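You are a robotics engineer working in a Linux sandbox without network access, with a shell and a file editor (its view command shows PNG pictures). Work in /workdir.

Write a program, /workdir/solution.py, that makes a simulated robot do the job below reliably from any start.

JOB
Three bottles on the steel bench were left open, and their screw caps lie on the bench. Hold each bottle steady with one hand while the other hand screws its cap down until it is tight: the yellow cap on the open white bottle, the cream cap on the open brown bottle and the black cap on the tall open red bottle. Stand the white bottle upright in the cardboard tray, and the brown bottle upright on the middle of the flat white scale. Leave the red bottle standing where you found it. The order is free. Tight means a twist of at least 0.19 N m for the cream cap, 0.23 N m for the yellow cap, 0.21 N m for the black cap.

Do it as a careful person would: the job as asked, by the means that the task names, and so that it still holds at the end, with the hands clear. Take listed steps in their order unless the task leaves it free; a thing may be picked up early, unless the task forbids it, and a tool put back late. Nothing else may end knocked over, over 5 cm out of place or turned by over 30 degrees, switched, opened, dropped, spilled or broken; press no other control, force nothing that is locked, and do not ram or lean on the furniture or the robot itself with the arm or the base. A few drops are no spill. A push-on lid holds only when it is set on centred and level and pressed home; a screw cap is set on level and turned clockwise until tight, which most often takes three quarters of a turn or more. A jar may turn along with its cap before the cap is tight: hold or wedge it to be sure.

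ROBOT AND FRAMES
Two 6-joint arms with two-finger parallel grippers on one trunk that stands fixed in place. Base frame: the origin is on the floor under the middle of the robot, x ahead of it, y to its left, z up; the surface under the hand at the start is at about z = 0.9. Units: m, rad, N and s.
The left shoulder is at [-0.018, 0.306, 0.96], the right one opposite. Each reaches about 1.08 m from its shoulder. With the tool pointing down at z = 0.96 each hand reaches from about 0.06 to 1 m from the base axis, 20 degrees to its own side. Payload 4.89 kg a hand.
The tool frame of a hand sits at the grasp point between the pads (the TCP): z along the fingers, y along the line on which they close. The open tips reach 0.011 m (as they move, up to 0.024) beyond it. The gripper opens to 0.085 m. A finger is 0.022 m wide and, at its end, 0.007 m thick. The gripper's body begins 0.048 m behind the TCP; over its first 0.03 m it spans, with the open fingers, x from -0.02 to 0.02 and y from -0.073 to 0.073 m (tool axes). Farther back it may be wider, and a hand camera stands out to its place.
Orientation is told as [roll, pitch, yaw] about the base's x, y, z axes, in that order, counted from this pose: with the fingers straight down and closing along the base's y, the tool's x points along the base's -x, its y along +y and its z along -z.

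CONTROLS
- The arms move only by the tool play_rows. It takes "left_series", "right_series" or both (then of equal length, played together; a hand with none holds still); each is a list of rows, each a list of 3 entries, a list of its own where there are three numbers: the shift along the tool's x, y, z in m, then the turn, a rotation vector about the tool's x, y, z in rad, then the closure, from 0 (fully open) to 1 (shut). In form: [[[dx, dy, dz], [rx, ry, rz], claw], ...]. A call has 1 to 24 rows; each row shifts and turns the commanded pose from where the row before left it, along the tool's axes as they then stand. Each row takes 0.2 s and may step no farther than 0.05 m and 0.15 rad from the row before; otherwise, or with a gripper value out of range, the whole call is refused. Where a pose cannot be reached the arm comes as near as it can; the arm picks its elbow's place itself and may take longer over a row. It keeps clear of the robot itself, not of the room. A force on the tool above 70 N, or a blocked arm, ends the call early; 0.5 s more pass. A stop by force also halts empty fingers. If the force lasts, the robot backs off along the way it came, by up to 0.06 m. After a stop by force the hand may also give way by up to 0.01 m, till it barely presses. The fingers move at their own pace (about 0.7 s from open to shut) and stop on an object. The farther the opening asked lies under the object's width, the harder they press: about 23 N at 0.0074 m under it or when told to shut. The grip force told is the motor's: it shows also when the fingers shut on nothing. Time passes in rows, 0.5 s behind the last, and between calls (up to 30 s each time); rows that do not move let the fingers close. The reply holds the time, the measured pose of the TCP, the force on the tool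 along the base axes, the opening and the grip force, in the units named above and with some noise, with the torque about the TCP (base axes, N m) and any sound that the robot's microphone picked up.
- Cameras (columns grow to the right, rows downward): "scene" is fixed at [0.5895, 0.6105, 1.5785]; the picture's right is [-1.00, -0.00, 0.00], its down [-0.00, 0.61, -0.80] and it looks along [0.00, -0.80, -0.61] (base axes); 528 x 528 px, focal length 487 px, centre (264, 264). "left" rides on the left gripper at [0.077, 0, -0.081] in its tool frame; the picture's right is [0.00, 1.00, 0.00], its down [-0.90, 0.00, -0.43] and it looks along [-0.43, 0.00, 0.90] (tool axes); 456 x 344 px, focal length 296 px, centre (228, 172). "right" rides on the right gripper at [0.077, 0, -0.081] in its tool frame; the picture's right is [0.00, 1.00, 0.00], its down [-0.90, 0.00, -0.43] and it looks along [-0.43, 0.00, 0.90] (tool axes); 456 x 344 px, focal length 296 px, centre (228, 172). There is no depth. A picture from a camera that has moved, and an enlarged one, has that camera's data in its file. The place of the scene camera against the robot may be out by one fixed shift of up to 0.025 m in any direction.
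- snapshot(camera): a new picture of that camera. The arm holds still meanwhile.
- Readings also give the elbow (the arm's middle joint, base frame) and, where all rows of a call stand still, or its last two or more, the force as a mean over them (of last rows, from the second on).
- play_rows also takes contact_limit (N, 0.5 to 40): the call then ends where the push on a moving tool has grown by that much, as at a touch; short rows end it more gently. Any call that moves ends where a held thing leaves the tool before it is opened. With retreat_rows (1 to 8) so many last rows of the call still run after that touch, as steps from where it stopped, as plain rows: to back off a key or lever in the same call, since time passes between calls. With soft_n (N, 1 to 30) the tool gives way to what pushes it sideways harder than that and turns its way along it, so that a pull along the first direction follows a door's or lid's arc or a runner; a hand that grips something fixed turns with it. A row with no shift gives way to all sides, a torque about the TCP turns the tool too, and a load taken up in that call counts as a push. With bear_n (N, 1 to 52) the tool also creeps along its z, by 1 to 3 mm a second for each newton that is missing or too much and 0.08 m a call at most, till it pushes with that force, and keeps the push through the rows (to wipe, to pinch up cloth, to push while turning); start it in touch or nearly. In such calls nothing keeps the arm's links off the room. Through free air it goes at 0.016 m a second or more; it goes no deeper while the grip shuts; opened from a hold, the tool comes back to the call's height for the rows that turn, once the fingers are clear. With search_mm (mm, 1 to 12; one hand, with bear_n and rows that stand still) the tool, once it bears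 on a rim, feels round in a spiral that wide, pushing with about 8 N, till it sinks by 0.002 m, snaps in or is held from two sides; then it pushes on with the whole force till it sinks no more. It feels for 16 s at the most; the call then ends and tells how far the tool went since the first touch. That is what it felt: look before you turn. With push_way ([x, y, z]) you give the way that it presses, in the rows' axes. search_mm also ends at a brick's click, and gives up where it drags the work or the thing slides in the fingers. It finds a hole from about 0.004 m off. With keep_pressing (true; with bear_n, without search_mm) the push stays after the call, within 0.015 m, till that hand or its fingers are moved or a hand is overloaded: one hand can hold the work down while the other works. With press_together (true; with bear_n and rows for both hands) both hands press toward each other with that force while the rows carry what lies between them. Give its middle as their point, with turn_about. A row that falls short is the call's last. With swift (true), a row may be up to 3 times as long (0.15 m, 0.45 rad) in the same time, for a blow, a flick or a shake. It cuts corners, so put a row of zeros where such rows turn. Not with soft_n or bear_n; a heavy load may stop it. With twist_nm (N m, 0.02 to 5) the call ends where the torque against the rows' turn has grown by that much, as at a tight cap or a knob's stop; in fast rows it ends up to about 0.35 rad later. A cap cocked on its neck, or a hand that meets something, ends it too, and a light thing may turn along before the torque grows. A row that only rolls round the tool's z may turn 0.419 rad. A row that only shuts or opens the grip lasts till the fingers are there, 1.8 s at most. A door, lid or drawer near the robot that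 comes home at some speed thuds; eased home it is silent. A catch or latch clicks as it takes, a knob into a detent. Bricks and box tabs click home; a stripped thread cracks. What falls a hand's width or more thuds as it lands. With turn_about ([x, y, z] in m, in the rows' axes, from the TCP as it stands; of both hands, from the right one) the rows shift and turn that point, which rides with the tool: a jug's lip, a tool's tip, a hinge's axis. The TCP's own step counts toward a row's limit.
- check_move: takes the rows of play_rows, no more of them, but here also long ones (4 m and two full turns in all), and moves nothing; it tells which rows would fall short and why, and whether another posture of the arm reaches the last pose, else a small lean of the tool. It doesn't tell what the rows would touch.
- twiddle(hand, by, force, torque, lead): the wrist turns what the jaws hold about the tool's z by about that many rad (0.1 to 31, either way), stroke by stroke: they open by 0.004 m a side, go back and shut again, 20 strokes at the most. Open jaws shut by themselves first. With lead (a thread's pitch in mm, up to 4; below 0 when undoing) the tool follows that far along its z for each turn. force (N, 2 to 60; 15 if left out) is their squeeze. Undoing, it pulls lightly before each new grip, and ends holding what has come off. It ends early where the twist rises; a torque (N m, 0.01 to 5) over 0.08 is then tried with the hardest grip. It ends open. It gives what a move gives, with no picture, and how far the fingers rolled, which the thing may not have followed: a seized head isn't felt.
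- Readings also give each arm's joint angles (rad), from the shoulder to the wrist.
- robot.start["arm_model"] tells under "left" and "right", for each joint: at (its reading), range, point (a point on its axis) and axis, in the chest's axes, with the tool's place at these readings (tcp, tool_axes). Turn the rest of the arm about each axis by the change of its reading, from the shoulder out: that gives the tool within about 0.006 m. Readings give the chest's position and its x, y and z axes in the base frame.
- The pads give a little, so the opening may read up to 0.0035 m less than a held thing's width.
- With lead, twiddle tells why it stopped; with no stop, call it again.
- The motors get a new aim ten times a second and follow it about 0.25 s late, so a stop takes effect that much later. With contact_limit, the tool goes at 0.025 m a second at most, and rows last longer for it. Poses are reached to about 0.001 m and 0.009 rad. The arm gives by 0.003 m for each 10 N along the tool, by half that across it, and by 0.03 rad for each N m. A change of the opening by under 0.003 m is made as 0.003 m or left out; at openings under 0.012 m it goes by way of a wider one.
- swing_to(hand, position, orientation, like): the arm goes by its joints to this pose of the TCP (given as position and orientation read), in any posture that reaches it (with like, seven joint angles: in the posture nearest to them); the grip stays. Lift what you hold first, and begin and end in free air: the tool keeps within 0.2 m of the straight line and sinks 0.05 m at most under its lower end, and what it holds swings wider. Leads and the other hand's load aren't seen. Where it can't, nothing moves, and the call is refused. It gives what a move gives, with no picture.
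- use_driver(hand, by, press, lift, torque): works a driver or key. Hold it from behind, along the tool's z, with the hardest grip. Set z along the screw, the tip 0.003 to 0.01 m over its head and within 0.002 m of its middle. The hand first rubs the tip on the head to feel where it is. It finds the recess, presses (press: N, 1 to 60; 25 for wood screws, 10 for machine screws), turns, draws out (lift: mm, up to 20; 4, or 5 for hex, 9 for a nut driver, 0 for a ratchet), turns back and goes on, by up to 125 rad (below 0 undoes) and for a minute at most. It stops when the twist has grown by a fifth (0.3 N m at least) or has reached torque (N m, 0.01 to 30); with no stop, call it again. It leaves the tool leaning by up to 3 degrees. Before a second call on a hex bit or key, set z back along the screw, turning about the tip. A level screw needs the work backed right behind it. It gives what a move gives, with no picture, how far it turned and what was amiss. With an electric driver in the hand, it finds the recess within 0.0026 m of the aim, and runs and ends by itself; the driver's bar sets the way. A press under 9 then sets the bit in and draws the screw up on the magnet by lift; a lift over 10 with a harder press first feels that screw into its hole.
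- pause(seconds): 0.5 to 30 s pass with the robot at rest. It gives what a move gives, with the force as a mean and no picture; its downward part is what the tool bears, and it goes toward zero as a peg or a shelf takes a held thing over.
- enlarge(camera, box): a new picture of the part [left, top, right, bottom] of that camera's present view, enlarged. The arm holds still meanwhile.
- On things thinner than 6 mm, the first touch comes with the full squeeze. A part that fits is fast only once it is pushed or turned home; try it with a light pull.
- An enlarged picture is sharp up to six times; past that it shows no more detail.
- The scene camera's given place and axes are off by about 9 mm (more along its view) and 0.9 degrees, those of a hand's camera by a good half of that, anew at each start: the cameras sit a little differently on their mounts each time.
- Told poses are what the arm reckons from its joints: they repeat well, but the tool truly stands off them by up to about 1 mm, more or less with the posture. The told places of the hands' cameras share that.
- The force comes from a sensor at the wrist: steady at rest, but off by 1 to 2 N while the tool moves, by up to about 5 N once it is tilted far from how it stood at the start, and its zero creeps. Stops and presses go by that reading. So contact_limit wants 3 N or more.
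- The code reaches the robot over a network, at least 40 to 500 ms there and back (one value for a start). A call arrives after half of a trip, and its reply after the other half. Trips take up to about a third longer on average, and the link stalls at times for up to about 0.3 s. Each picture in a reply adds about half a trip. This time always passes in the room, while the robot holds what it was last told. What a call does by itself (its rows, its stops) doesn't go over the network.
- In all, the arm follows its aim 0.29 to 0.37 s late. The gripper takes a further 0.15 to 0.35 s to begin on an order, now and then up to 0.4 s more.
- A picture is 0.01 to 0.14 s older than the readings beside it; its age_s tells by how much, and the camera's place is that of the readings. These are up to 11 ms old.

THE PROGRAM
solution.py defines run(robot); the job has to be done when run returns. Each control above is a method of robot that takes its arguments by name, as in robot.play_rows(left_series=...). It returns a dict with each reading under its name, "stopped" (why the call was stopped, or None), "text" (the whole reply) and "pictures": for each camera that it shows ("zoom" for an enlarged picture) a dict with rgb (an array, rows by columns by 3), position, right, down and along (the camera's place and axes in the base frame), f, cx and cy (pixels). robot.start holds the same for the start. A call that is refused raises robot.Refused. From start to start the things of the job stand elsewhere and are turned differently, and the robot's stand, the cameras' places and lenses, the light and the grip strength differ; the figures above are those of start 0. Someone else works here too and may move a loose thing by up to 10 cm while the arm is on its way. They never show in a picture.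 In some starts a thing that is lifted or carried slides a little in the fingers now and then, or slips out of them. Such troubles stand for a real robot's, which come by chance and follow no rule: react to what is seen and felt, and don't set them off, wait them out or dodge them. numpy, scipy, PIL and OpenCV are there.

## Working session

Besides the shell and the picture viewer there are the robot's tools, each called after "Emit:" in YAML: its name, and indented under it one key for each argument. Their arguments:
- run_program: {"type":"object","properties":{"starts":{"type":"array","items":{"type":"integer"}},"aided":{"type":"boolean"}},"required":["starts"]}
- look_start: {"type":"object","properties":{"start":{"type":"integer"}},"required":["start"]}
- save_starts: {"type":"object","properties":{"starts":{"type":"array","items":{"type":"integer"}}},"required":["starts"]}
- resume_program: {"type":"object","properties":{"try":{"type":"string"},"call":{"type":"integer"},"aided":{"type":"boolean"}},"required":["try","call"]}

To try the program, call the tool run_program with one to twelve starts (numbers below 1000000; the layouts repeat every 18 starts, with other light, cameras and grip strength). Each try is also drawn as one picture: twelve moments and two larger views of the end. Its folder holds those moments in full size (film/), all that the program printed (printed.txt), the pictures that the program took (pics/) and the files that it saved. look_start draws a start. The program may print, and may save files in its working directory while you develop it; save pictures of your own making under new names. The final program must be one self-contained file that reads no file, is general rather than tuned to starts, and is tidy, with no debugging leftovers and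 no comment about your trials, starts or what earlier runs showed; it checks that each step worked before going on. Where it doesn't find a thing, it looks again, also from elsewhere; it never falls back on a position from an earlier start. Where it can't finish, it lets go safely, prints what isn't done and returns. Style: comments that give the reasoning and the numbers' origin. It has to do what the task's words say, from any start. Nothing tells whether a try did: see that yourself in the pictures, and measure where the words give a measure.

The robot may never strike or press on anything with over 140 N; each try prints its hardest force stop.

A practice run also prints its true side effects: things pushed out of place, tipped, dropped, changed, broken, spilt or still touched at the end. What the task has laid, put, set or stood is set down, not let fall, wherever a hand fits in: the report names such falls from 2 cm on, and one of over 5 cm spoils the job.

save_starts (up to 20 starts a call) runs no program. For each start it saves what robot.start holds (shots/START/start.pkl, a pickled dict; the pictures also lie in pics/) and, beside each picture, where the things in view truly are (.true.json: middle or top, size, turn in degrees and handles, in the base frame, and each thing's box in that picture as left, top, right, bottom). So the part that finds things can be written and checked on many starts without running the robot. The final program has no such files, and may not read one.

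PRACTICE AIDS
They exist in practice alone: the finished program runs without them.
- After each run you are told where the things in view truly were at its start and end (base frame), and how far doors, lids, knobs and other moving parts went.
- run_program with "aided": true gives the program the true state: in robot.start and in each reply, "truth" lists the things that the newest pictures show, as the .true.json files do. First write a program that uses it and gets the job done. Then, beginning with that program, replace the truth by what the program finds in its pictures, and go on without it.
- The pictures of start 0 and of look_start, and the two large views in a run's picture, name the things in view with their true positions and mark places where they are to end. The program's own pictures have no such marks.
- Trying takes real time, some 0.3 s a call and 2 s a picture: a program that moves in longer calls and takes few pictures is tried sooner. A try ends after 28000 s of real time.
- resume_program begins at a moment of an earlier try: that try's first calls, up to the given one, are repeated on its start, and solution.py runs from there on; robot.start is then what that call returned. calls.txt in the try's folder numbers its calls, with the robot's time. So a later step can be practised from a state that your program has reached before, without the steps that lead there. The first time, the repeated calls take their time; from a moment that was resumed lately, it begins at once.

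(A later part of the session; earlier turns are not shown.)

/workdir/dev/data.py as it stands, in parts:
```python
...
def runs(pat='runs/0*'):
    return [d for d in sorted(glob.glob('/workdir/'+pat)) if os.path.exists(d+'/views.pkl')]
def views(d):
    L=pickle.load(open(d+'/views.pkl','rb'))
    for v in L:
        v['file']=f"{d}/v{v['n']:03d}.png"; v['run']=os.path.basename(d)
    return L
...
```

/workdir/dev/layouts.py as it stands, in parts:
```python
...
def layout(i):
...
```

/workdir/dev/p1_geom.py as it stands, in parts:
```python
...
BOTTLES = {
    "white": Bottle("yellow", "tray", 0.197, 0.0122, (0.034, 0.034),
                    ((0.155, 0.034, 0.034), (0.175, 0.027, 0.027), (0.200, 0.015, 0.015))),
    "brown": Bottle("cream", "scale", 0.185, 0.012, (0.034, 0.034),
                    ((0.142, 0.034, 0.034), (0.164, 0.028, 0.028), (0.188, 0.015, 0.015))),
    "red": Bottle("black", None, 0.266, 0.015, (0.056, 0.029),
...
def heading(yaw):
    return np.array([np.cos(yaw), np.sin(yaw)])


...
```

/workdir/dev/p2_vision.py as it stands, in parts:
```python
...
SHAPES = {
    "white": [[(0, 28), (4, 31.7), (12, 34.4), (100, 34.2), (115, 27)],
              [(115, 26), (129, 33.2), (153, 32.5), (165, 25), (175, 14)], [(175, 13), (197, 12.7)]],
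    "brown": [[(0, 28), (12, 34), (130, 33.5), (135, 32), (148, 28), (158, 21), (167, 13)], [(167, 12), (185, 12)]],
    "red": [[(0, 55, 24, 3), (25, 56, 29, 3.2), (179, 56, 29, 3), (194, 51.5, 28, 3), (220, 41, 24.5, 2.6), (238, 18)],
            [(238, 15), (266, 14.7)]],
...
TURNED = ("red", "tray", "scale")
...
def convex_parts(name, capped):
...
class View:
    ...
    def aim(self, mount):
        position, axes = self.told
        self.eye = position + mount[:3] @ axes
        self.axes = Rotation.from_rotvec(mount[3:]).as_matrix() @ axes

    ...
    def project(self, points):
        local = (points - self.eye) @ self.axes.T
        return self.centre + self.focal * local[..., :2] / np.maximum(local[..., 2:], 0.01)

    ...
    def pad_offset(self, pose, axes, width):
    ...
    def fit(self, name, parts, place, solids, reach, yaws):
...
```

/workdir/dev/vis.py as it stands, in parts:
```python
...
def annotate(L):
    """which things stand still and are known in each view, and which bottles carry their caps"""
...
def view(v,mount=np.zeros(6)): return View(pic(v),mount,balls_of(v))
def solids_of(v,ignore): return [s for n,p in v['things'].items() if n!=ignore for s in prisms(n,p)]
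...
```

View /workdir/dev/t.png

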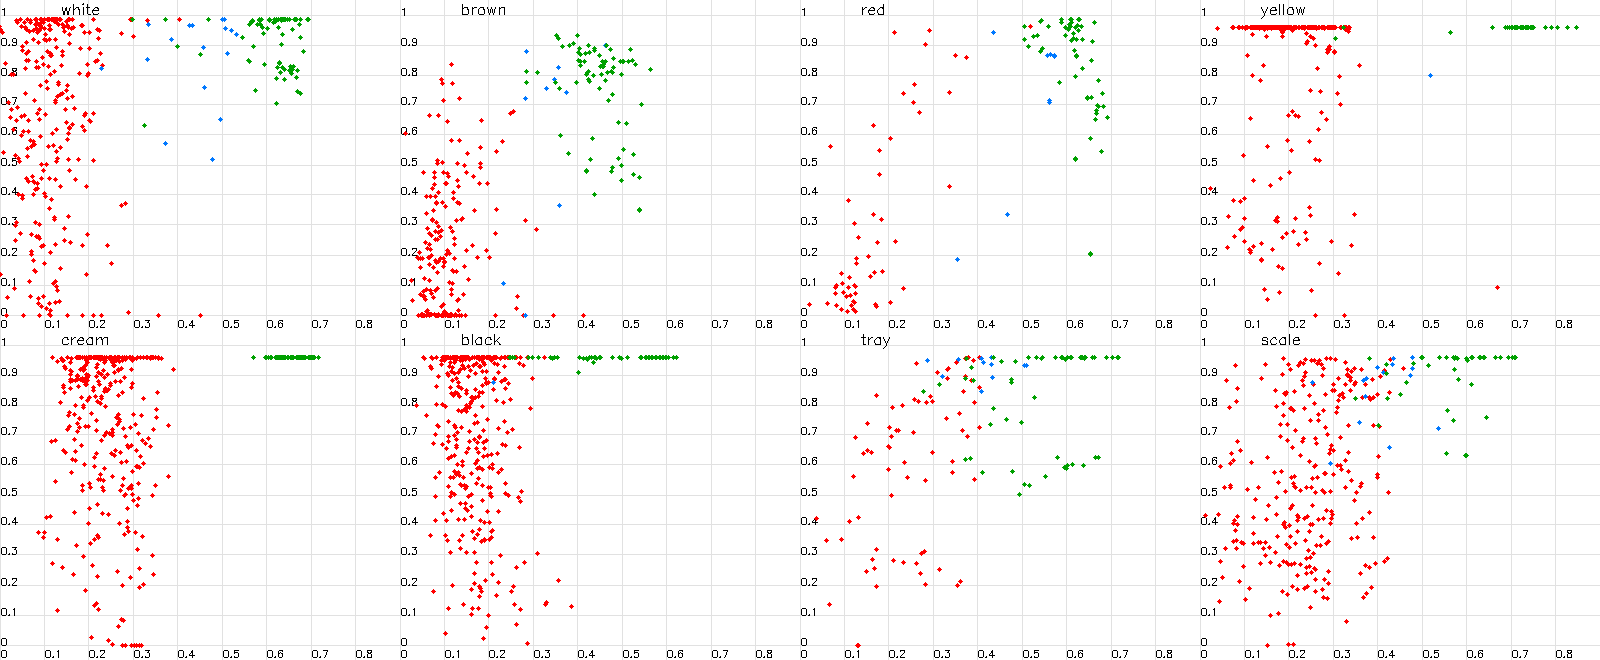

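```bash
cd /workdir/dev; cat > bestof.py <<'E'
from vis import *
O=sum([pickle.load(open(f,'rb')) for f in sys.argv[1:]],[])
for n in SHAPES:
    rows=[]
    for run in sorted({o['run'] for o in O}):
        F=[(f,o['n']) for o in O if o['run']==run and o['name']==n and o['n']<5 for f in o['found'] if f[2]>0.3]
        good=lambda f: f[3]<0.025 and (n not in TURNED or abs(f[4])<10)
        g=max([(f[0],f[1],f[3],k) for f,k in F if good(f)],default=(0,0,0,0)); b=max([(f[0],f[1],f[3],k) for f,k in F if not good(f)],default=(0,0,0,0))
        rows.append((g[0],b[0],g[2]*1e3))
        if g[0]<b[0]+0.1: print('  ',n,run,np.round(g,3),np.round(b,3))
    rows=np.array(rows); print(n,'good',np.sort(rows[:,0]).round(2)[:6],'bad',np.sort(rows[:,1]).round(2)[-4:],'err',np.sort(rows[:,2]).round(1)[[9,-2,-1]])
print([(o['run'],o['n'],round(f[0],2)) for o in O if o['name']=='black' for f in o['found'] if f[3]<0.025 and f[0]<0.36])
E
python3 bestof.py /tmp/ev?.pkl
```

```text
white good [0.62 0.63 0.63 0.63 0.63 0.64] bad [0.28 0.3  0.3  0.33] err [2.4 8.  8.4]
brown good [0.42 0.46 0.46 0.46 0.47 0.47] bad [0.23 0.25 0.26 0.28] err [ 2.9  7.1 12.1]
red good [0.6  0.6  0.61 0.61 0.62 0.62] bad [0.34 0.35 0.37 0.52] err [2.4 4.1 5.6]
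yellow good [0.72 0.73 0.73 0.73 0.74 0.74] bad [0.33 0.34 0.35 0.36] err [3.1 5.6 6.1]
cream good [0.67 0.68 0.68 0.69 0.69 0.69] bad [0.36 0.36 0.38 0.39] err [ 2.6  6.8 11.4]
black good [0.45 0.54 0.55 0.56 0.56 0.57] bad [0.28 0.29 0.29 0.32] err [2.7 7.3 8. ]
tray good [0.53 0.59 0.6  0.61 0.61 0.61] bad [0.37 0.38 0.39 0.4 ] err [ 4.6  9.7 11.8]
   scale 011_start8 [0.481 0.614 0.008 4.   ] [0.39  0.685 0.289 4.   ]
scale good [0.48 0.5  0.5  0.57 0.57 0.6 ] bad [0.4  0.41 0.42 0.43] err [3.1 8.2 9. ]
[('011_start10', 3, np.float64(0.25)), ('011_start11', 1, np.float64(0.35)), ('011_start14', 1, np.float64(0.34)), ('011_start14', 4, np.float64(0.35)), ('011_start16', 1, np.float64(0.26)), ('011_start17', 1, np.float64(0.31)), ('010_start0', 1, np.float64(0.26)), ('010_start3', 1, np.float64(0.29)), ('010_start6', 1, np.float64(0.25)), ('010_start6', 4, np.float64(0.3)), ('011_start7', 1, np.float64(0.21)), ('011_start9', 1, np.float64(0.25)), ('011_start9', 4, np.float64(0.34))]
```

```bash
cd /workdir/dev; cat refcal.py; cat > padsum.py <<'E'
from vis import *
C=pickle.load(open('refcal.pkl','rb')); P=pickle.load(open('padcal.pkl','rb'))
for d in runs('runs/01[01]_*'):
    L=annotate(views(d))
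    for cam in('left','right'):
        k=(L[0]['run'],cam)
        vs=[v for v in L[:4] if v['cam']==cam]; Vs=[view(v) for v in vs]; h=vs[0]['hands'][cam]; V=Vs[0]
        singles=[W.pad_offset(v['hands'][cam]['pose'],v['hands'][cam]['axes'],v['hands'][cam]['width']) for v,W in zip(vs,Vs)]
        V.edges=sum(W.edges for W in Vs)/len(Vs); o,m=V.pad_offset(h['pose'],h['axes'],h['width'])
        print(k[0][4:],cam[0],*[(np.round(a*1e3,1).tolist(),round(float(b),2)) for a,b in singles+[(o,m)]],'ref',np.round(C[k]*1e3,1).tolist() if k in C else '')
E
OMP_NUM_THREADS=1 python3 padsum.py
```

```text
"""reference calibration of each run's cameras from the truth"""
from vis import *
import time
def pairs(L,cam):
    out=[]
    for v in L:
        if v['cam']!=cam or not v['tag'].startswith(('start','survey','calib','pin')): continue
        V=view(v)
        for n,p in v['things'].items():
            if n in [s['holds'] for s in v['hands'].values()] and not v['tag'].endswith(n): continue
            if ((p[:2]-V.eye[:2])@V.axes[2,:2]+(1.0-V.eye[2])*V.axes[2,2])<0.05: continue
            out.append((v,V,n,p))
    return out
def calibrate(L,cam,mount=None):
    P=pairs(L,cam)
    first=mount is None; mount=np.zeros(6) if first else mount
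    for it in range(2 if first else 1):
        obs=[]
        for v,V,n,p in P:
            V.aim(mount); parts=convex_parts(n,n in v['capped'])
            s=V.fit(n,parts,p.copy(),solids_of(v,n),0.016 if it==0 and first else 0.0,np.array([p[2]]))
            if s and s.match>0.4 and s.seen>0.6:
                pts=s.points-[*(s.place[:2]-p[:2]),0]
                obs.append((V,pts[::4],V.project(s.points[::4]),s.normals[::4]))
        def res(m):
            r=[m[:3]/0.005,m[3:]/0.01]
            for V,pts,uv,nr in obs:
                V.aim(m); d=V.project(pts)-uv; r.append((d[:,0]*np.cos(nr)+d[:,1]*np.sin(nr)))
            return np.concatenate(r)
        o=optimize.least_squares(res,mount,x_scale=[.005]*3+[.01]*3,loss='soft_l1'); mount=o.x
    return mount,len(obs),np.sqrt(np.mean(o.fun[6:]**2))
if __name__=='__main__':
    f='/workdir/dev/refcal.pkl'; C=pickle.load(open(f,'rb')) if os.path.exists(f) else {}
    for d in runs(sys.argv[1]):
        L=annotate(views(d))
        for cam in('left','right'):
            k=(os.path.basename(d),cam); t=time.time()
            m,n,rms=calibrate(L,cam,C.get(k)); C[k]=m
            print(k,np.round(m[:3]*1e3,1),np.round(np.degrees(m[3:]),2),n,round(rms,2),round(time.time()-t,1),flush=True)
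        pickle.dump(C,open(f,'wb'))
start0 l ([3.0, -2.6, -1.2], 0.65) ([2.8, -2.2, -0.9], 0.63) ([3.0, -2.6, -1.2], 0.62) ref [3.0, -3.0, -0.1, -1.7, -3.8, -3.0]
start0 r ([-1.3, -2.7, -9.0], 0.67) ([-0.9, -2.6, -9.9], 0.66) ([-1.3, -2.7, -9.0], 0.68) ref [-1.2, -3.0, -8.7, 5.3, -1.7, 5.9]
start1 l ([-2.1, -1.6, 6.9], 0.7) ([-2.1, -2.0, 6.9], 0.66) ([-2.1, -1.6, 6.9], 0.69) ref [-2.2, -2.4, 5.9, 4.4, 1.3, 0.0]
start1 r ([2.8, -0.4, -3.6], 0.61) ([2.7, -0.7, -4.2], 0.64) ([2.8, -0.3, -3.6], 0.61) ref [3.1, 1.2, -3.1, 0.9, 0.6, -3.2]
start2 l ([2.2, -2.2, 14.4], 0.42) ([-0.3, -3.3, 9.3], 0.46) ([-0.3, -3.8, 9.3], 0.45) ref [-0.5, -3.3, 8.6, -10.9, -8.4, -10.5]
start2 r ([2.1, 5.4, -4.2], 0.62) ([2.2, 5.1, -4.8], 0.67) ([2.1, 5.4, -4.2], 0.65) ref [3.3, 5.3, -4.4, -0.3, 7.2, 2.2]
start3 l ([-0.4, 4.6, 0.0], 0.61) ([-1.2, 4.5, -1.2], 0.65) ([-0.4, 4.9, -0.6], 0.61) ref [-1.4, 4.0, -0.6, -3.5, -6.2, -4.4]
start3 r ([-1.5, 4.4, 1.5], 0.55) ([-1.3, 4.4, 0.6], 0.54) ([-1.5, 4.4, 1.5], 0.55) ref [-0.2, 5.0, 2.0, -6.2, 5.7, -8.2]
start4 l ([1.6, 2.8, -2.4], 0.63) ([1.5, 1.8, -3.0], 0.6) ([1.6, 2.8, -2.4], 0.62) ref [0.8, 1.3, -2.0, 3.4, -5.9, 5.9]
start4 r ([-3.3, 5.4, 13.8], 0.52) ([-3.4, 5.8, 13.8], 0.62) ([-3.3, 5.4, 13.5], 0.56) ref [-4.2, 4.9, 13.7, 5.4, -1.5, 5.6]
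start6 l ([1.3, -0.9, 16.5], 0.47) ([1.0, -1.0, 16.2], 0.48) ([1.3, -0.9, 16.5], 0.47) ref [0.9, -1.7, 17.0, 6.2, 1.3, 6.0]
start6 r ([0.4, 1.5, -7.8], 0.68) ([1.0, 1.0, -8.4], 0.7) ([0.4, 1.5, -7.8], 0.69) ref [0.4, 1.9, -8.1, 1.6, -7.4, 3.5]
start10 l ([-4.2, 3.4, 0.9], 0.63) ([-4.2, 3.1, 0.3], 0.7) ([-4.2, 3.4, 0.6], 0.66) ref [-3.3, 2.6, 0.6, 10.4, 3.8, 0.9]
start10 r ([4.5, -1.0, -2.4], 0.65) ([4.2, -0.9, -2.7], 0.73) ([4.5, -1.0, -2.4], 0.67) ref [4.7, -0.0, -0.6, 2.7, -0.1, -1.7]
start11 l ([6.0, -6.1, 3.6], 0.54) ([6.0, -6.1, 2.7], 0.52) ([6.0, -6.1, 3.6], 0.53) ref [6.4, -6.4, 3.6, -2.7, -0.1, -7.7]
start11 r ([-4.8, -3.4, -0.9], 0.53) ([-4.5, -3.6, -1.2], 0.62) ([-4.8, -3.4, -0.9], 0.57) ref [-5.7, -3.6, -1.5, 1.6, -5.2, -2.0]
start12 l ([-2.6, 1.6, 6.9], 0.7) ([-2.7, 1.8, 6.6], 0.64) ([-2.6, 1.6, 6.9], 0.65) ref [-2.4, 1.0, 7.2, 0.5, -0.9, -4.8]
start12 r ([-3.8, 1.3, 8.4], 0.63) ([-3.4, 1.8, 7.5], 0.68) ([-3.8, 1.3, 8.4], 0.65) ref [-3.0, 1.5, 8.6, 4.2, 4.5, 1.2]
start13 l ([-1.3, -1.0, 3.3], 0.66) ([-1.6, -1.2, 3.3], 0.74) ([-1.3, -1.0, 3.3], 0.7) ref [-1.1, -2.1, 3.7, 3.4, 1.7, 0.6]
start13 r ([-5.1, 1.6, -3.3], 0.49) ([-4.6, 2.1, -5.7], 0.56) ([-5.2, 2.2, -5.1], 0.51) ref [-5.3, 2.5, -4.1, -1.4, 12.9, 7.3]
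start14 l ([4.4, -2.4, 4.8], 0.75) ([4.4, -2.7, 4.5], 0.74) ([4.4, -2.4, 4.8], 0.76) ref [3.5, -3.2, 5.6, -0.9, -3.3, 0.1]
start14 r ([8.4, 2.8, 7.2], 0.53) ([8.6, 2.7, 6.6], 0.65) ([8.2, 2.8, 7.2], 0.6) ref [10.0, 3.9, 6.8, -5.9, 6.1, -0.5]
start15 l ([1.8, 0.9, 4.5], 0.58) ([1.8, 0.7, 4.2], 0.57) ([1.8, 0.9, 4.5], 0.58) ref [1.8, 0.5, 3.3, -1.9, 2.5, 7.0]
start15 r ([-2.0, -0.1, 6.3], 0.56) ([-1.8, -0.3, 5.4], 0.63) ([-2.1, -0.2, 6.3], 0.6) ref [-1.9, -0.4, 6.5, 2.7, 2.8, 1.7]
start16 l ([-1.5, 0.7, -2.1], 0.61) ([-1.5, 0.3, -2.7], 0.55) ([-1.5, 0.7, -2.1], 0.59) ref [-1.9, -0.9, -1.4, 7.8, -4.6, -6.7]
start16 r ([-0.7, 0.7, -5.4], 0.53) ([-1.0, 0.4, -6.6], 0.56) ([-0.7, 0.7, -5.4], 0.54) ref [0.1, 1.2, -6.0, -4.7, 1.0, -9.4]
start17 l ([0.3, 3.1, 4.5], 0.69) ([0.3, 2.7, 3.6], 0.64) ([0.3, 3.1, 4.5], 0.67) ref [0.3, 2.2, 4.7, -0.4, 1.1, 1.4]
start17 r ([0.6, 3.0, 0.3], 0.67) ([0.6, 3.0, -0.3], 0.66) ([0.6, 3.0, 0.6], 0.66) ref [-0.5, 4.1, 0.7, -2.4, -7.6, 6.0]
start19 l ([-5.7, -3.9, -6.9], 0.67) ([-5.7, -4.9, -7.5], 0.63) ([-5.7, -3.9, -6.9], 0.66) ref [-4.6, -3.3, -6.8, -9.8, 5.8, 0.6]
start19 r ([4.8, 6.4, 3.6], 0.55) ([4.6, 6.4, 2.4], 0.59) ([4.8, 6.4, 3.6], 0.57) ref [4.8, 6.2, 4.0, -3.7, 6.6, 10.6]
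start7 l ([3.3, 1.3, 5.1], 0.61) ([3.1, 2.1, 5.1], 0.55) ([3.3, 1.3, 5.1], 0.58) ref [3.2, 2.7, 4.1, -12.1, -6.6, -1.8]
start7 r ([1.3, 2.2, 8.4], 0.55) ([1.6, 1.3, 8.4], 0.59) ([1.3, 1.8, 9.0], 0.57) ref [1.8, 2.3, 9.0, -0.7, 1.7, -9.1]
start8 l ([-6.3, 1.6, 2.4], 0.58) ([-6.6, 1.3, 2.1], 0.6) ([-6.3, 1.6, 2.4], 0.59) ref [-5.0, 0.7, 3.0, -1.9, 6.6, -15.1]
start8 r ([-4.4, 3.6, 13.5], 0.44) ([-4.4, 2.8, 13.8], 0.52) ([-4.4, 3.6, 13.5], 0.47) ref [-3.4, 4.6, 13.4, -11.1, 7.5, 0.1]
start9 l ([-2.2, 0.0, -1.8], 0.66) ([-2.2, 0.0, -2.1], 0.71) ([-2.2, 0.0, -1.8], 0.67) ref [-2.4, 0.5, -1.9, -5.3, -0.6, -1.0]
start9 r ([-5.5, 0.4, 9.6], 0.65) ([-5.4, 0.2, 9.3], 0.67) ([-5.5, 0.4, 9.6], 0.67) ref [-4.5, 3.9, 8.6, -9.5, 1.0, 2.0]
```

```bash
cd /workdir/runs; ls; ls 011_start8 | grep -v '^v0'; cat 011_start8/printed.txt; grep -h "TRUTH MOVED\|ODD\|SETBACK" 01[01]_*/log.txt | cut -c1-260 | grep -v twist | head -30; grep -n "carried\|held\|down" 011_start8/log.txt 010_start4/log.txt | cut -c1-150
```

```text
002_start0
003_start9
004_start0
005_start0
006_start0
007_start0
007_start3
007_start5
008_start3
009_start11
010_start0
010_start1
010_start2
010_start3
010_start4
010_start6
011_start10
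011_start11
011_start12
011_start13
011_start14
011_start15
011_start16
011_start17
011_start19
011_start7
011_start8
011_start9
calls.txt
film
film.png
log.txt
pics
printed.txt
solution.py
views.pkl
setback: the right hand fell short (stopped in row 7 (right hand): the held thing left the tool; the commanded pose is now the measured one)
ODD play_rows 239.4 ['stopped in row 7 (right hand): the held thing left the tool; the commanded pose is now the measured one'] {}
SETBACK the right hand fell short (stopped in row 7 (right hand): the held thi
011_start8/log.txt:2:  held yellow rel [0.4, -0.9, -15.9] tilt 1 w 0.03
011_start8/log.txt:3:  held yellow rel [0.3, -0.2, -16.0] tilt 1 w 0.03
011_start8/log.txt:5:  held yellow rel [0.1, 0.2, -15.8] tilt 0 w 0.03
011_start8/log.txt:11:carried white -4.6 0.065 None
011_start8/log.txt:12:  held white rel [3.1, -0.3, -38.4] tilt 0 w 0.065
011_start8/log.txt:13:carried white -4.6 0.065 None
011_start8/log.txt:14:  held white rel [3.8, 0.7, -39.3] tilt 1 w 0.065
011_start8/log.txt:15:carried white -4.7 0.065 None
011_start8/log.txt:16:  held white rel [3.5, 0.0, -38.4] tilt 0 w 0.065
011_start8/log.txt:17:down white True [-1.312, -0.169, -0.7, 0.68, 0.084] -2.0
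011_start8/log.txt:18:  held cream rel [0.0, -0.1, -17.9] tilt 1 w 0.03
011_start8/log.txt:19:  held cream rel [0.1, -0.3, -18.1] tilt 1 w 0.03
011_start8/log.txt:21:  held cream rel [-0.1, 0.6, -18.6] tilt 1 w 0.03
011_start8/log.txt:27:carried brown -4.8 0.03 None
011_start8/log.txt:28:  held brown rel [6.1, -8.7, -106.6] tilt 0 w 0.03
011_start8/log.txt:29:ODD play_rows 239.4 ['stopped in row 7 (right hand): the held thing left the tool; the commanded pose is now the measured one'] 
011_start8/log.txt:30:SETBACK the right hand fell short (stopped in row 7 (right hand): the held thi
011_start8/log.txt:31:  held brown rel [-38.4, 20.7, -139.0] tilt 0 w 0.0
011_start8/log.txt:34:carried brown -5.4 0.03 None
011_start8/log.txt:35:  held brown rel [5.4, -1.3, -104.5] tilt 1 w 0.03
011_start8/log.txt:36:carried brown -4.4 0.03 None
011_start8/log.txt:37:  held brown rel [5.7, -2.4, -105.1] tilt 0 w 0.03
011_start8/log.txt:38:carried brown -4.5 0.03 None
011_start8/log.txt:39:  held brown rel [4.2, -3.9, -105.6] tilt 1 w 0.03
011_start8/log.txt:40:down brown True [-0.227, 0.504, -1.105, -1.685, -0.063] -2.9
011_start8/log.txt:41:  held black rel [-0.3, 0.1, -13.6] tilt 1 w 0.037
011_start8/log.txt:42:  held black rel [-0.4, 0.1, -13.4] tilt 1 w 0.037
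011_start8/log.txt:44:  held black rel [1.0, 0.3, -13.6] tilt 1 w 0.037
011_start8/log.txt:47:bear {'search_mm': 6} stopped in row 4 (right hand): it sank and bears again, or is held fro [-0.5, 0.4, -19.6, 0.814, 0.0] [-0.grep: 010_start4/log.txt: No such file or directory
```

```bash
cd /workdir/dev; cat >> p2_vision.py <<'E'


def turned_mount(looks, mount):
    pads = np.array([0, 0.029, 0.092])
    marks = [view.project(sighting.points) for view, sighting in looks]

    def turned(guess):
        turn = np.append(guess[:2], 0)
        return np.append(pads - Rotation.from_rotvec(-turn).apply(pads - mount[:3]), turn)

    def misfit(guess):
        errors = []
        for (view, sighting), pixels in zip(looks, marks):
            view.aim(turned(guess))
            off = view.project(sighting.points + [*(guess[2:] - sighting.place[:2]), 0]) - pixels
            errors.append((off * heading(sighting.normals).T).sum(1))
        return np.concatenate(errors)

    return turned(optimize.least_squares(misfit, [0, 0, *looks[0][1].place[:2]], x_scale=0.01).x)
E
cat > twocal.py <<'E'
from vis import *
C=pickle.load(open('refcal.pkl','rb')); P={}; Q={}
for d in runs('runs/01[01]_*'):
    L=annotate(views(d))
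    for cam in('left','right'):
        k=(L[0]['run'],cam)
        vs=[v for v in L[:4] if v['cam']==cam]; Vs=[view(v) for v in vs]; h=vs[0]['hands'][cam]; V=Vs[0]
        V.edges=sum(W.edges for W in Vs)/len(Vs); o,m=V.pad_offset(h['pose'],h['axes'],h['width']); mount=np.append(o,[0,0,0]); P[k]=Q[k]=mount
        looks=[]
        for v in [v for v in L if v['cam']==cam and v['tag'].startswith('calib')][:2]:
            n=v['tag'].split()[1]; p=v['things'][n]; V=view(v,mount)
            looks.append((V,V.fit(n,convex_parts(n,False),p+[0.002,0.002,0.03,0],solids_of(v,n),0.008,p[2]+np.radians(np.arange(-8,9,4)))))
        if looks:
            Q[k]=turned_mount(looks,mount); print(k,n,np.round(Q[k]*1e3,1),np.round(C[k]*1e3,1))
pickle.dump(P,open('padcal.pkl','wb')); pickle.dump(Q,open('twocal.pkl','wb'))
E
export OMP_NUM_THREADS=1; python3 twocal.py; sed -i "s/open('padcal.pkl','rb')/open(sys.argv[2],'rb')/" evalpin.py; python3 evalpin.py 'runs/01[01]_*' twocal.pkl | tail -42
```

```text
('010_start0', 'left') white [ 2.8 -2.3 -1.3 -3.  -1.7  0. ] [ 3.  -3.  -0.1 -1.7 -3.8 -3. ]
('010_start0', 'right') brown [-1.2 -2.9 -8.9  2.4  1.3  0. ] [-1.2 -3.  -8.7  5.3 -1.7  5.9]
('010_start1', 'left') white [-1.9 -2.   7.   3.6  2.3  0. ] [-2.2 -2.4  5.9  4.4  1.3  0. ]
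('010_start2', 'left') white [ -1.2  -2.6   8.9 -14.  -10.5   0. ] [ -0.5  -3.3   8.6 -10.9  -8.4 -10.5]
('010_start2', 'right') brown [ 2.9  5.9 -4.3 -4.9  8.1  0. ] [ 3.3  5.3 -4.4 -0.3  7.2  2.2]
('010_start3', 'left') white [ -0.7   6.   -0.9 -11.1  -2.2   0. ] [-1.4  4.  -0.6 -3.5 -6.2 -4.4]
('010_start3', 'right') brown [ -1.7   5.3   1.2 -10.7  -1.8   0. ] [-0.2  5.   2.  -6.2  5.7 -8.2]
('010_start4', 'left') white [ 1.6  3.2 -2.5 -3.8 -0.9  0. ] [ 0.8  1.3 -2.   3.4 -5.9  5.9]
('010_start4', 'right') brown [-3.1  5.7 13.4 -4.3  2.3  0. ] [-4.2  4.9 13.7  5.4 -1.5  5.6]
('010_start6', 'left') white [ 1.7 -0.8 16.5 -1.8  4.4  0. ] [ 0.9 -1.7 17.   6.2  1.3  6. ]
('010_start6', 'right') red [ -0.7   0.5  -7.5  10.3 -11.3   0. ] [ 0.4  1.9 -8.1  1.6 -7.4  3.5]
('011_start10', 'left') white [-4.2  3.   0.7  4.9  0.   0. ] [-3.3  2.6  0.6 10.4  3.8  0.9]
('011_start10', 'right') red [ 4.6 -1.7 -2.2  7.4  1.   0. ] [ 4.7 -0.  -0.6  2.7 -0.1 -1.7]
('011_start11', 'left') white [ 6.  -5.8  3.4 -4.2 -0.6  0. ] [ 6.4 -6.4  3.6 -2.7 -0.1 -7.7]
('011_start11', 'right') brown [-5.4 -3.3 -0.9 -1.1 -6.5  0. ] [-5.7 -3.6 -1.5  1.6 -5.2 -2. ]
('011_start12', 'left') white [-2.7  2.   6.8 -4.  -2.   0. ] [-2.4  1.   7.2  0.5 -0.9 -4.8]
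('011_start12', 'right') brown [-3.7  1.1  8.5  2.8  0.1  0. ] [-3.   1.5  8.6  4.2  4.5  1.2]
('011_start13', 'left') white [-1.1 -0.9  3.3 -1.3  3.   0. ] [-1.1 -2.1  3.7  3.4  1.7  0.6]
('011_start13', 'right') brown [-4.4  2.5 -5.2 -3.   8.6  0. ] [-5.3  2.5 -4.1 -1.4 12.9  7.3]
('011_start14', 'left') white [ 4.3 -1.8  4.6 -6.9 -0.5  0. ] [ 3.5 -3.2  5.6 -0.9 -3.3  0.1]
('011_start14', 'right') brown [ 8.5  3.   7.2 -2.   2.9  0. ] [10.   3.9  6.8 -5.9  6.1 -0.5]
('011_start15', 'right') white [-2.1 -0.4  6.4  2.3 -0.4  0. ] [-1.9 -0.4  6.5  2.7  2.8  1.7]
('011_start16', 'left') white [-2.   0.7 -2.1  0.4 -5.4  0. ] [-1.9 -0.9 -1.4  7.8 -4.6 -6.7]
('011_start16', 'right') brown [-0.8  1.2 -5.5 -5.1 -0.3  0. ] [ 0.1  1.2 -6.  -4.7  1.  -9.4]
('011_start17', 'left') white [ 0.6  3.9  4.3 -9.1  3.6  0. ] [ 0.3  2.2  4.7 -0.4  1.1  1.4]
('011_start17', 'right') red [ 0.2  2.7  0.7  3.6 -3.8  0. ] [-0.5  4.1  0.7 -2.4 -7.6  6. ]
('011_start19', 'left') white [ -5.   -2.9  -7.3 -10.2   6.8   0. ] [-4.6 -3.3 -6.8 -9.8  5.8  0.6]
('011_start19', 'right') brown [ 5.5  7.2  3.5 -8.2  8.2  0. ] [ 4.8  6.2  4.  -3.7  6.6 10.6]
('011_start7', 'left') white [ 2.9  2.2  4.8 -9.9 -4.1  0. ] [  3.2   2.7   4.1 -12.1  -6.6  -1.8]
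('011_start7', 'right') brown [ 1.5  1.9  9.  -0.9  1.4  0. ] [ 1.8  2.3  9.  -0.7  1.7 -9.1]
('011_start8', 'left') white [-6.6  2.3  2.2 -7.3 -3.   0. ] [ -5.    0.7   3.   -1.9   6.6 -15.1]
('011_start8', 'right') brown [ -3.5   4.5  13.2 -11.5  11.3   0. ] [ -3.4   4.6  13.4 -11.1   7.5   0.1]
('011_start9', 'left') white [-1.9  0.4 -1.9 -4.5  3.8  0. ] [-2.4  0.5 -1.9 -5.3 -0.6 -1. ]
('011_start9', 'right') red [-5.7  0.7  9.5 -2.7 -2.   0. ] [-4.5  3.9  8.6 -9.5  1.   2. ]
010_start4 37 red [-3.2   0.07  0.51  0.96  0.86 -0.5 ]
010_start4 38 red [-3.55  0.23  0.5   0.97  0.86 -0.5 ]
010_start6 21 brown side [-2.52 -0.59  0.34  0.78  0.48  0.  ]
010_start6 31 red [2.74 0.77 0.47 0.94 0.85 0.  ]
011_start10 22 brown side [-2.75 -0.6   0.34  0.88  0.39  0.  ]
011_start12 24 brown lean [-2.73  0.65  0.43  0.73  0.57  0.  ]
011_start13 18 brown [2.8  0.69 0.47 1.   0.63 0.  ]
011_start13 19 brown [0.18 2.56 0.49 1.   0.64 0.  ]
011_start13 23 brown [2.16 2.32 0.44 0.99 0.63 0.  ]
011_start13 24 brown held [ 0.92 -2.38  0.35  0.99  0.53  0.  ]
011_start13 32 red [-2.51  2.51  0.57  0.95  0.93 -1.  ]
011_start13 33 red [-3.12  2.72  0.54  1.    0.94 -1.5 ]
011_start15 21 brown side [2.93 0.84 0.33 0.94 0.54 0.  ]
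011_start17 21 brown side [3.74 0.09 0.37 0.87 0.38 0.  ]
black        16 mean [-0.26  0.16] sd [0.53 0.62] match [0.4  0.43 0.51] seen 1.0 fill 0.95 yaw 0.0
black lean   6 mean [-0.65  0.07] sd [0.64 1.01] match [0.49 0.51 0.55] seen 1.0 fill 0.7 yaw 0.0
brown        68 mean [ 0.   -0.11] sd [0.9  0.85] match [0.42 0.44 0.48] seen 0.99 fill 0.57 yaw 0.0
brown held   16 mean [ 0.83 -0.08] sd [0.63 1.1 ] match [0.32 0.33 0.36] seen 0.91 fill 0.51 yaw 0.0
brown lean   5 mean [-1.92  0.17] sd [0.77 0.5 ] match [0.42 0.42 0.46] seen 0.73 fill 0.5 yaw 0.0
brown side   12 mean [-0.38 -0.36] sd [2.01 0.65] match [0.33 0.34 0.36] seen 0.78 fill 0.27 yaw 0.0
cream        16 mean [-0.34  0.01] sd [0.54 0.71] match [0.69 0.69 0.73] seen 1.0 fill 0.96 yaw 0.0
cream lean   2 mean [-0.69  1.13] sd [0.06 1.11] match [0.62 0.63 0.64] seen 1.0 fill 0.96 yaw 0.0
red          44 mean [-0.99  0.05] sd [1.38 0.9 ] match [0.47 0.52 0.57] seen 0.93 fill 0.69 yaw 2.0
red held     16 mean [-0.83 -0.14] sd [0.84 0.95] match [0.43 0.47 0.51] seen 0.89 fill 0.57 yaw 2.5
white        90 mean [ 0.06 -0.23] sd [0.58 0.55] match [0.48 0.53 0.59] seen 1.0 fill 0.64 yaw 0.0
white held   18 mean [0.17 0.05] sd [0.81 0.39] match [0.44 0.47 0.52] seen 0.89 fill 0.57 yaw 0.0
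white side   19 mean [ 0.18 -0.16] sd [0.79 0.62] match [0.43 0.48 0.56] seen 0.76 fill 0.56 yaw 0.0
yellow       18 mean [ 0.11 -0.28] sd [0.43 0.41] match [0.75 0.76 0.78] seen 1.0 fill 0.96 yaw 0.0
```

```bash
cd /workdir/dev; cat > evalneck.py <<'E'
from vis import *
PC=pickle.load(open(sys.argv[2],'rb')); D={}
for d in runs(sys.argv[1]):
    for v in annotate(views(d)):
        if not v['tag'].startswith(('pin','calib')): continue
        n=v['tag'].split()[1]; p=v['things'][n]; h=v['hands'][v['cam']]
        if n not in BOTTLES or n in v['capped'] or h['pose'][4]>0.2: continue
        V=view(v,PC[(v['run'],v['cam'])]); parts=convex_parts(n,False)
        s=V.fit(n,parts,p+[0.002,0.002,0.03,0],solids_of(v,n),0.008,p[2]+np.radians(np.arange(-8,9,4)))
        t=V.fit('yellow',parts[-1:],s.place,solids_of(v,n),0.0,s.place[2:3])
        held=any(x['holds']==n for x in v['hands'].values()); yaw=h['pose'][3]; R=np.array([heading(yaw),heading(yaw+np.pi/2)])
        D.setdefault(n+(' held' if held else ''),[]).append((*(R@(s.place[:2]-p[:2])*1e3),*(R@(t.place[:2]-p[:2])*1e3),t.match))
for k,a in sorted(D.items()):
    a=np.array(a); print(k.ljust(12),len(a),'mean',a.mean(0).round(2),'sd',a.std(0).round(2),'max',np.hypot(a[:,0],a[:,1]).max().round(1),np.hypot(a[:,2],a[:,3]).max().round(1),a[:,4].min().round(2))
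E
export OMP_NUM_THREADS=1; python3 evalneck.py 'runs/01[01]_*' twocal.pkl & python3 evalneck.py 'runs/01[01]_*' padcal.pkl > /tmp/b.txt; wait; cat /tmp/b.txt
```

```text
brown        68 mean [ 0.   -0.11  0.01  0.02  0.4 ] sd [0.9  0.85 0.77 0.76 0.06] max 3.2 2.6 0.25
brown held   16 mean [ 0.83 -0.08  0.28 -0.28  0.32] sd [0.63 1.1  1.1  0.9  0.04] max 2.5 4.2 0.25
red          44 mean [-0.99  0.05  1.06 -0.41  0.35] sd [1.38 0.9  1.05 1.02 0.07] max 4.1 3.4 0.26
red held     16 mean [-0.83 -0.14  1.01 -0.05  0.33] sd [0.84 0.95 1.25 1.11 0.03] max 2.5 3.7 0.25
white        90 mean [ 0.06 -0.23  0.54 -0.22  0.33] sd [0.58 0.55 0.77 0.56 0.04] max 1.8 3.1 0.22
white held   18 mean [ 0.17  0.05  0.29 -0.19  0.36] sd [0.81 0.39 0.85 0.49 0.02] max 1.9 2.1 0.32
brown        68 mean [0.36 0.33 0.34 0.25 0.4 ] sd [1.03 1.15 0.96 0.86 0.06] max 4.1 3.2 0.25
brown held   16 mean [ 1.31  0.21  0.57 -0.07  0.32] sd [1.07 1.2  1.13 0.97 0.04] max 3.9 4.2 0.24
red          44 mean [-0.89 -0.01  1.05 -0.44  0.35] sd [1.39 1.3  1.01 1.21 0.07] max 4.8 3.3 0.27
red held     16 mean [-0.49  0.1   1.4   0.11  0.33] sd [1.36 1.39 1.34 1.37 0.03] max 3.5 3.8 0.25
white        90 mean [ 0.81 -0.3   1.   -0.24  0.33] sd [1.17 0.82 1.05 0.75 0.04] max 4.1 4.1 0.24
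white held   18 mean [ 0.76 -0.02  0.73 -0.21  0.35] sd [0.88 0.77 0.9  0.72 0.02] max 2.7 3.0 0.32
```

```bash
cd /workdir/dev; cat layouts.py; python3 - <<'E'
import json,glob,numpy as np
from layouts import *
for i in range(18):
    seen={}
    for f in glob.glob(f'/workdir/shots/{i}/**/*.true.json',recursive=True):
        d=json.load(open(f)); d=d if isinstance(d,list) else d.get('things',d)
        for t in d: seen[t['name']]=t
    L=layout(i)
    if i==0: print({k:(v.get('size'),) for k,v in seen.items()})
    print(i,{k[:6]:np.round(v[:2],2).tolist() for k,v in L.items() if k not in('yellow','cream','black')},{k[:8]:np.round(v.get('centre',v.get('top'))[:2],2).tolist() for k,v in seen.items() if not any(w in k for w in('bottle','cap','tray','scale'))})
E
```

```text
import json,pickle,numpy as np
NAMES={'fabric whitener bottle':'white','pine disinfectant bottle':'brown','red floor cleaner bottle':'red','display tray':'tray','kitchen scale pan':'scale','black cap':'black','cream cap':'cream','yellow cap':'yellow'}
def layout(i):
    i%=18
    t={}
    for c in ['scene','left','right']:
        for th in json.load(open(f'/workdir/shots/{i}/pics/000_{c}.true.json'))['things']:
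            if th['name'] in NAMES:
                p=th.get('centre',th.get('top')); t[NAMES[th['name']]]=np.array([p[0],p[1],np.radians(th['yaw'])])
    off={'black':(-0.02,0),'cream':(0,0.2),'yellow':(0,0.42)}
    have=[k for k in off if k in t]
    o=t[have[0]][:2]-off[have[0]] if have else np.array([0.6,-0.28])
    for k in off:
        if k not in t: t[k]=np.array([*(o+off[k]),0])
    t['scale'][2]+=np.pi/2
    return {k:np.append(v,0.) for k,v in t.items()}
{'fabric whitener bottle': ([0.068, 0.068, 0.197],), 'pine disinfectant bottle': ([0.068, 0.068, 0.185],), 'red floor cleaner bottle': ([0.112, 0.058, 0.266],), 'display tray': ([0.159, 0.234],), 'kitchen scale pan': ([0.146, 0.14],), 'black cap': ([0.037, 0.037, 0.028],), 'cream cap': ([0.03, 0.03, 0.019],), 'yellow cap': ([0.03, 0.03, 0.022],)}
0 {'white': [0.68, 0.01], 'brown': [0.69, -0.19], 'red': [0.69, -0.37], 'tray': [0.9, 0.03], 'scale': [0.9, -0.26]} {}
1 {'white': [0.68, 0.19], 'brown': [0.72, -0.13], 'red': [0.69, -0.33], 'tray': [0.88, 0.05], 'scale': [0.96, -0.26]} {}
2 {'white': [0.63, 0.1], 'brown': [0.68, -0.11], 'red': [0.6, -0.33], 'tray': [0.89, 0.04], 'scale': [0.83, -0.26]} {}
3 {'white': [0.7, 0.06], 'brown': [0.67, -0.05], 'red': [0.63, -0.19], 'tray': [0.92, 0.2], 'scale': [0.91, -0.16]} {}
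4 {'white': [0.72, 0.14], 'brown': [0.71, -0.04], 'red': [0.72, -0.26], 'tray': [0.94, 0.11], 'scale': [0.93, -0.16]} {}
5 {'white': [0.64, 0.06], 'brown': [0.57, -0.08], 'red': [0.57, -0.28], 'tray': [0.86, 0.1], 'scale': [0.81, -0.21]} {}
6 {'white': [0.64, 0.3], 'brown': [0.64, 0.06], 'red': [0.62, -0.21], 'tray': [0.84, 0.17], 'scale': [0.82, -0.11]} {}
7 {'white': [0.7, 0.07], 'brown': [0.69, -0.06], 'red': [0.64, -0.33], 'tray': [0.9, 0.12], 'scale': [0.88, -0.18]} {}
8 {'white': [0.63, 0.06], 'brown': [0.64, -0.1], 'red': [0.7, -0.29], 'tray': [0.91, 0.05], 'scale': [0.91, -0.26]} {}
9 {'white': [0.64, 0.33], 'brown': [0.66, 0.12], 'red': [0.59, -0.18], 'tray': [0.89, 0.16], 'scale': [0.82, -0.11]} {}
10 {'white': [0.69, 0.17], 'brown': [0.62, 0.02], 'red': [0.62, -0.18], 'tray': [0.94, 0.18], 'scale': [0.86, -0.11]} {}
11 {'white': [0.74, 0.17], 'brown': [0.74, -0.03], 'red': [0.74, -0.23], 'tray': [0.96, 0.1], 'scale': [0.98, -0.16]} {}
12 {'white': [0.7, 0.16], 'brown': [0.68, -0.15], 'red': [0.68, -0.36], 'tray': [0.95, 0.03], 'scale': [0.98, -0.26]} {}
13 {'white': [0.73, 0.1], 'brown': [0.67, -0.03], 'red': [0.67, -0.23], 'tray': [0.94, 0.2], 'scale': [0.91, -0.16]} {}
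14 {'white': [0.74, 0.05], 'brown': [0.74, -0.18], 'red': [0.69, -0.28], 'tray': [0.97, 0.07], 'scale': [0.93, -0.21]} {}
15 {'white': [0.68, -0.01], 'brown': [0.69, -0.13], 'red': [0.64, -0.33], 'tray': [0.96, -0.02], 'scale': [0.88, -0.26]} {}
16 {'white': [0.58, 0.07], 'brown': [0.59, -0.1], 'red': [0.54, -0.28], 'tray': [0.8, 0.09], 'scale': [0.78, -0.21]} {}
17 {'white': [0.59, 0.19], 'brown': [0.63, 0.06], 'red': [0.65, -0.17], 'tray': [0.87, 0.2], 'scale': [0.86, -0.11]} {}
```

```bash
cd /workdir/runs; grep -h "twists" 011_*/log.txt | cut -c1-120 | head -50; grep -h "^touch\|^bear" 011_start1[0-3]/log.txt | cut -c1-170 | head -30
```

```text
twists [0.21, 0.27, 0.3, 0.36] 7.736 -6.6 0.008
twists [0.2, 0.26] 7.685 -6.9 0.01
twists [0.17, 0.17, 0.25, 0.26, 0.33] 7.757 -6.6 0.001
twists [0.21, 0.26, 0.29, 0.36] 7.732 -7.2 0.006
twists [0.18, 0.25, 0.3] 7.663 -7.1 0.01
twists [0.17, 0.21, 0.23, 0.31] 7.725 -7.7 0.0
twists [0.22, 0.25, 0.27, 0.35] 7.712 -6.7 0.006
twists [0.19, 0.17, 0.21, 0.27] 7.76 -7.0 0.01
twists [0.22, 0.26, 0.31] 7.679 -7.0 0.001
twists [0.2, 0.23, 0.3, 0.33] 7.67 -7.2 0.007
twists [0.15, 0.19, 0.21, 0.26] 7.678 -6.7 0.01
twists [0.19, 0.22, 0.28, 0.31] 7.732 -6.6 0.002
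twists [0.24, 0.28, 0.32] 7.72 -7.0 0.006
twists [0.23, 0.28, 0.29, 0.4] 7.76 -6.8 0.007
twists [0.18, 0.19, 0.26] 7.701 -7.5 0.01
twists [0.21, 0.26, 0.29] 7.692 -5.5 0.002
twists [0.16, 0.23, 0.3, 0.33] 7.673 -6.9 0.007
twists [0.17, 0.2, 0.25, 0.28] 7.767 -6.3 0.01
twists [0.18, 0.22, 0.27, 0.31] 7.693 -7.9 0.0
twists [0.25, 0.27, 0.35] 7.692 -6.4 0.008
twists [0.18, 0.24, 0.26] 7.687 -6.6 0.011
twists [0.2, 0.23, 0.26, 0.3] 7.735 -7.1 0.001
twists [0.18, 0.24, 0.28, 0.33] 7.729 -7.0 0.007
twists [0.17, 0.2, 0.22, 0.26] 7.727 -7.0 0.01
twists [0.21, 0.25, 0.29] 7.651 -5.9 0.009
twists [0.22, 0.28, 0.31] 7.715 -7.3 0.007
twists [0.21, 0.26] 7.665 -7.2 0.009
twists [0.2, 0.24, 0.29] 7.68 -7.5 0.015
twists [0.19, 0.2, 0.27, 0.3, 0.34] 7.799 -6.5 0.007
twists [0.18, 0.22, 0.24, 0.3] 7.725 -6.8 0.01
twists [0.21, 0.24, 0.27, 0.32] 7.717 -7.5 0.0
twists [0.2, 0.25, 0.33] 7.684 -6.6 0.007
twists [0.2, 0.25, 0.29] 7.708 -7.3 0.01
twists [0.17, 0.24, 0.27, 0.32] 7.655 -7.0 0.001
touch white True [-0.6, -0.3, -13.4, 1.584, -0.0] [0.0, 0.0, 1.3]
touch brown True [-0.3, 0.8, -10.5, 4.845, 0.0] [-2.3, -0.2, 2.0]
touch red True [-0.4, 0.1, 0.0, 5.268, -3.0] [0.1, 0.7, 1.7]
bear {} None [-0.5, 0.1, -0.1, 5.268, -3.0] [0.2, 0.79, 6.43]
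bear {'search_mm': 6} stopped in row 4 (right hand): it sank and bears again, or is held fro [-1.2, -0.6, -19.5, -4.738, -10.0] [0.42, 0.63, 6.12]
touch white True [0.0, 0.0, -13.8, -5.017, 4.0] [0.8, -0.1, 0.8]
touch brown True [-0.2, 0.3, -10.8, 3.108, -4.0] [1.4, 0.1, 0.3]
touch red True [0.2, -0.2, -19.7, 0.251, -0.0] [1.3, 0.4, 0.5]
touch white True [0.2, 0.1, -14.8, 1.422, 4.0] [0.7, -0.4, 0.6]
touch brown True [-0.7, 0.5, -10.5, -4.988, 3.0] [-1.0, 0.5, 0.7]
touch red True [-0.3, -0.1, -19.3, -3.345, 2.0] [-0.6, -0.1, 0.1]
touch white True [0.3, -0.1, -0.1, 6.477, -2.0] [-0.6, 0.4, -0.2]
bear {} None [0.3, -0.1, -13.4, 6.477, 7.0] [-0.2, 0.35, 0.06]
touch brown True [-0.1, 0.1, -0.3, 4.591, 0.0] [0.1, -0.2, 0.8]
bear {} None [-0.2, 0.1, -0.4, 4.6, -3.0] [-0.08, -0.5, 6.69]
bear {'search_mm': 6} stopped in row 4 (right hand): it sank and bears again, or is held fro [-2.5, 1.1, -11.2, -0.409, 0.0] [0.07, -0.3, 7.11]
touch red True [0.5, 0.0, 0.2, -2.103, -3.0] [0.0, 0.1, 1.0]
bear {} None [0.5, 0.3, 0.2, 6.889, -2.0] [0.33, 0.09, 6.2]
bear {'search_mm': 6} stopped in row 4 (right hand): it sank and bears again, or is held fro [-2.0, 1.3, -19.2, 8.848, -7.0] [-0.04, -0.06, 6.45]
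```

```bash
cd /workdir/dev; python3 - <<'E'
import cv2,numpy as np
ims=[cv2.imread(f'/workdir/runs/{r}/v00{k}.png') for r in('011_start9','011_start12','010_start2','011_start16') for k in(3,4)]
cv2.imwrite('t.png',np.vstack([np.hstack(ims[:4]),np.hstack(ims[4:])]))
E
```

```text
(no output)
```

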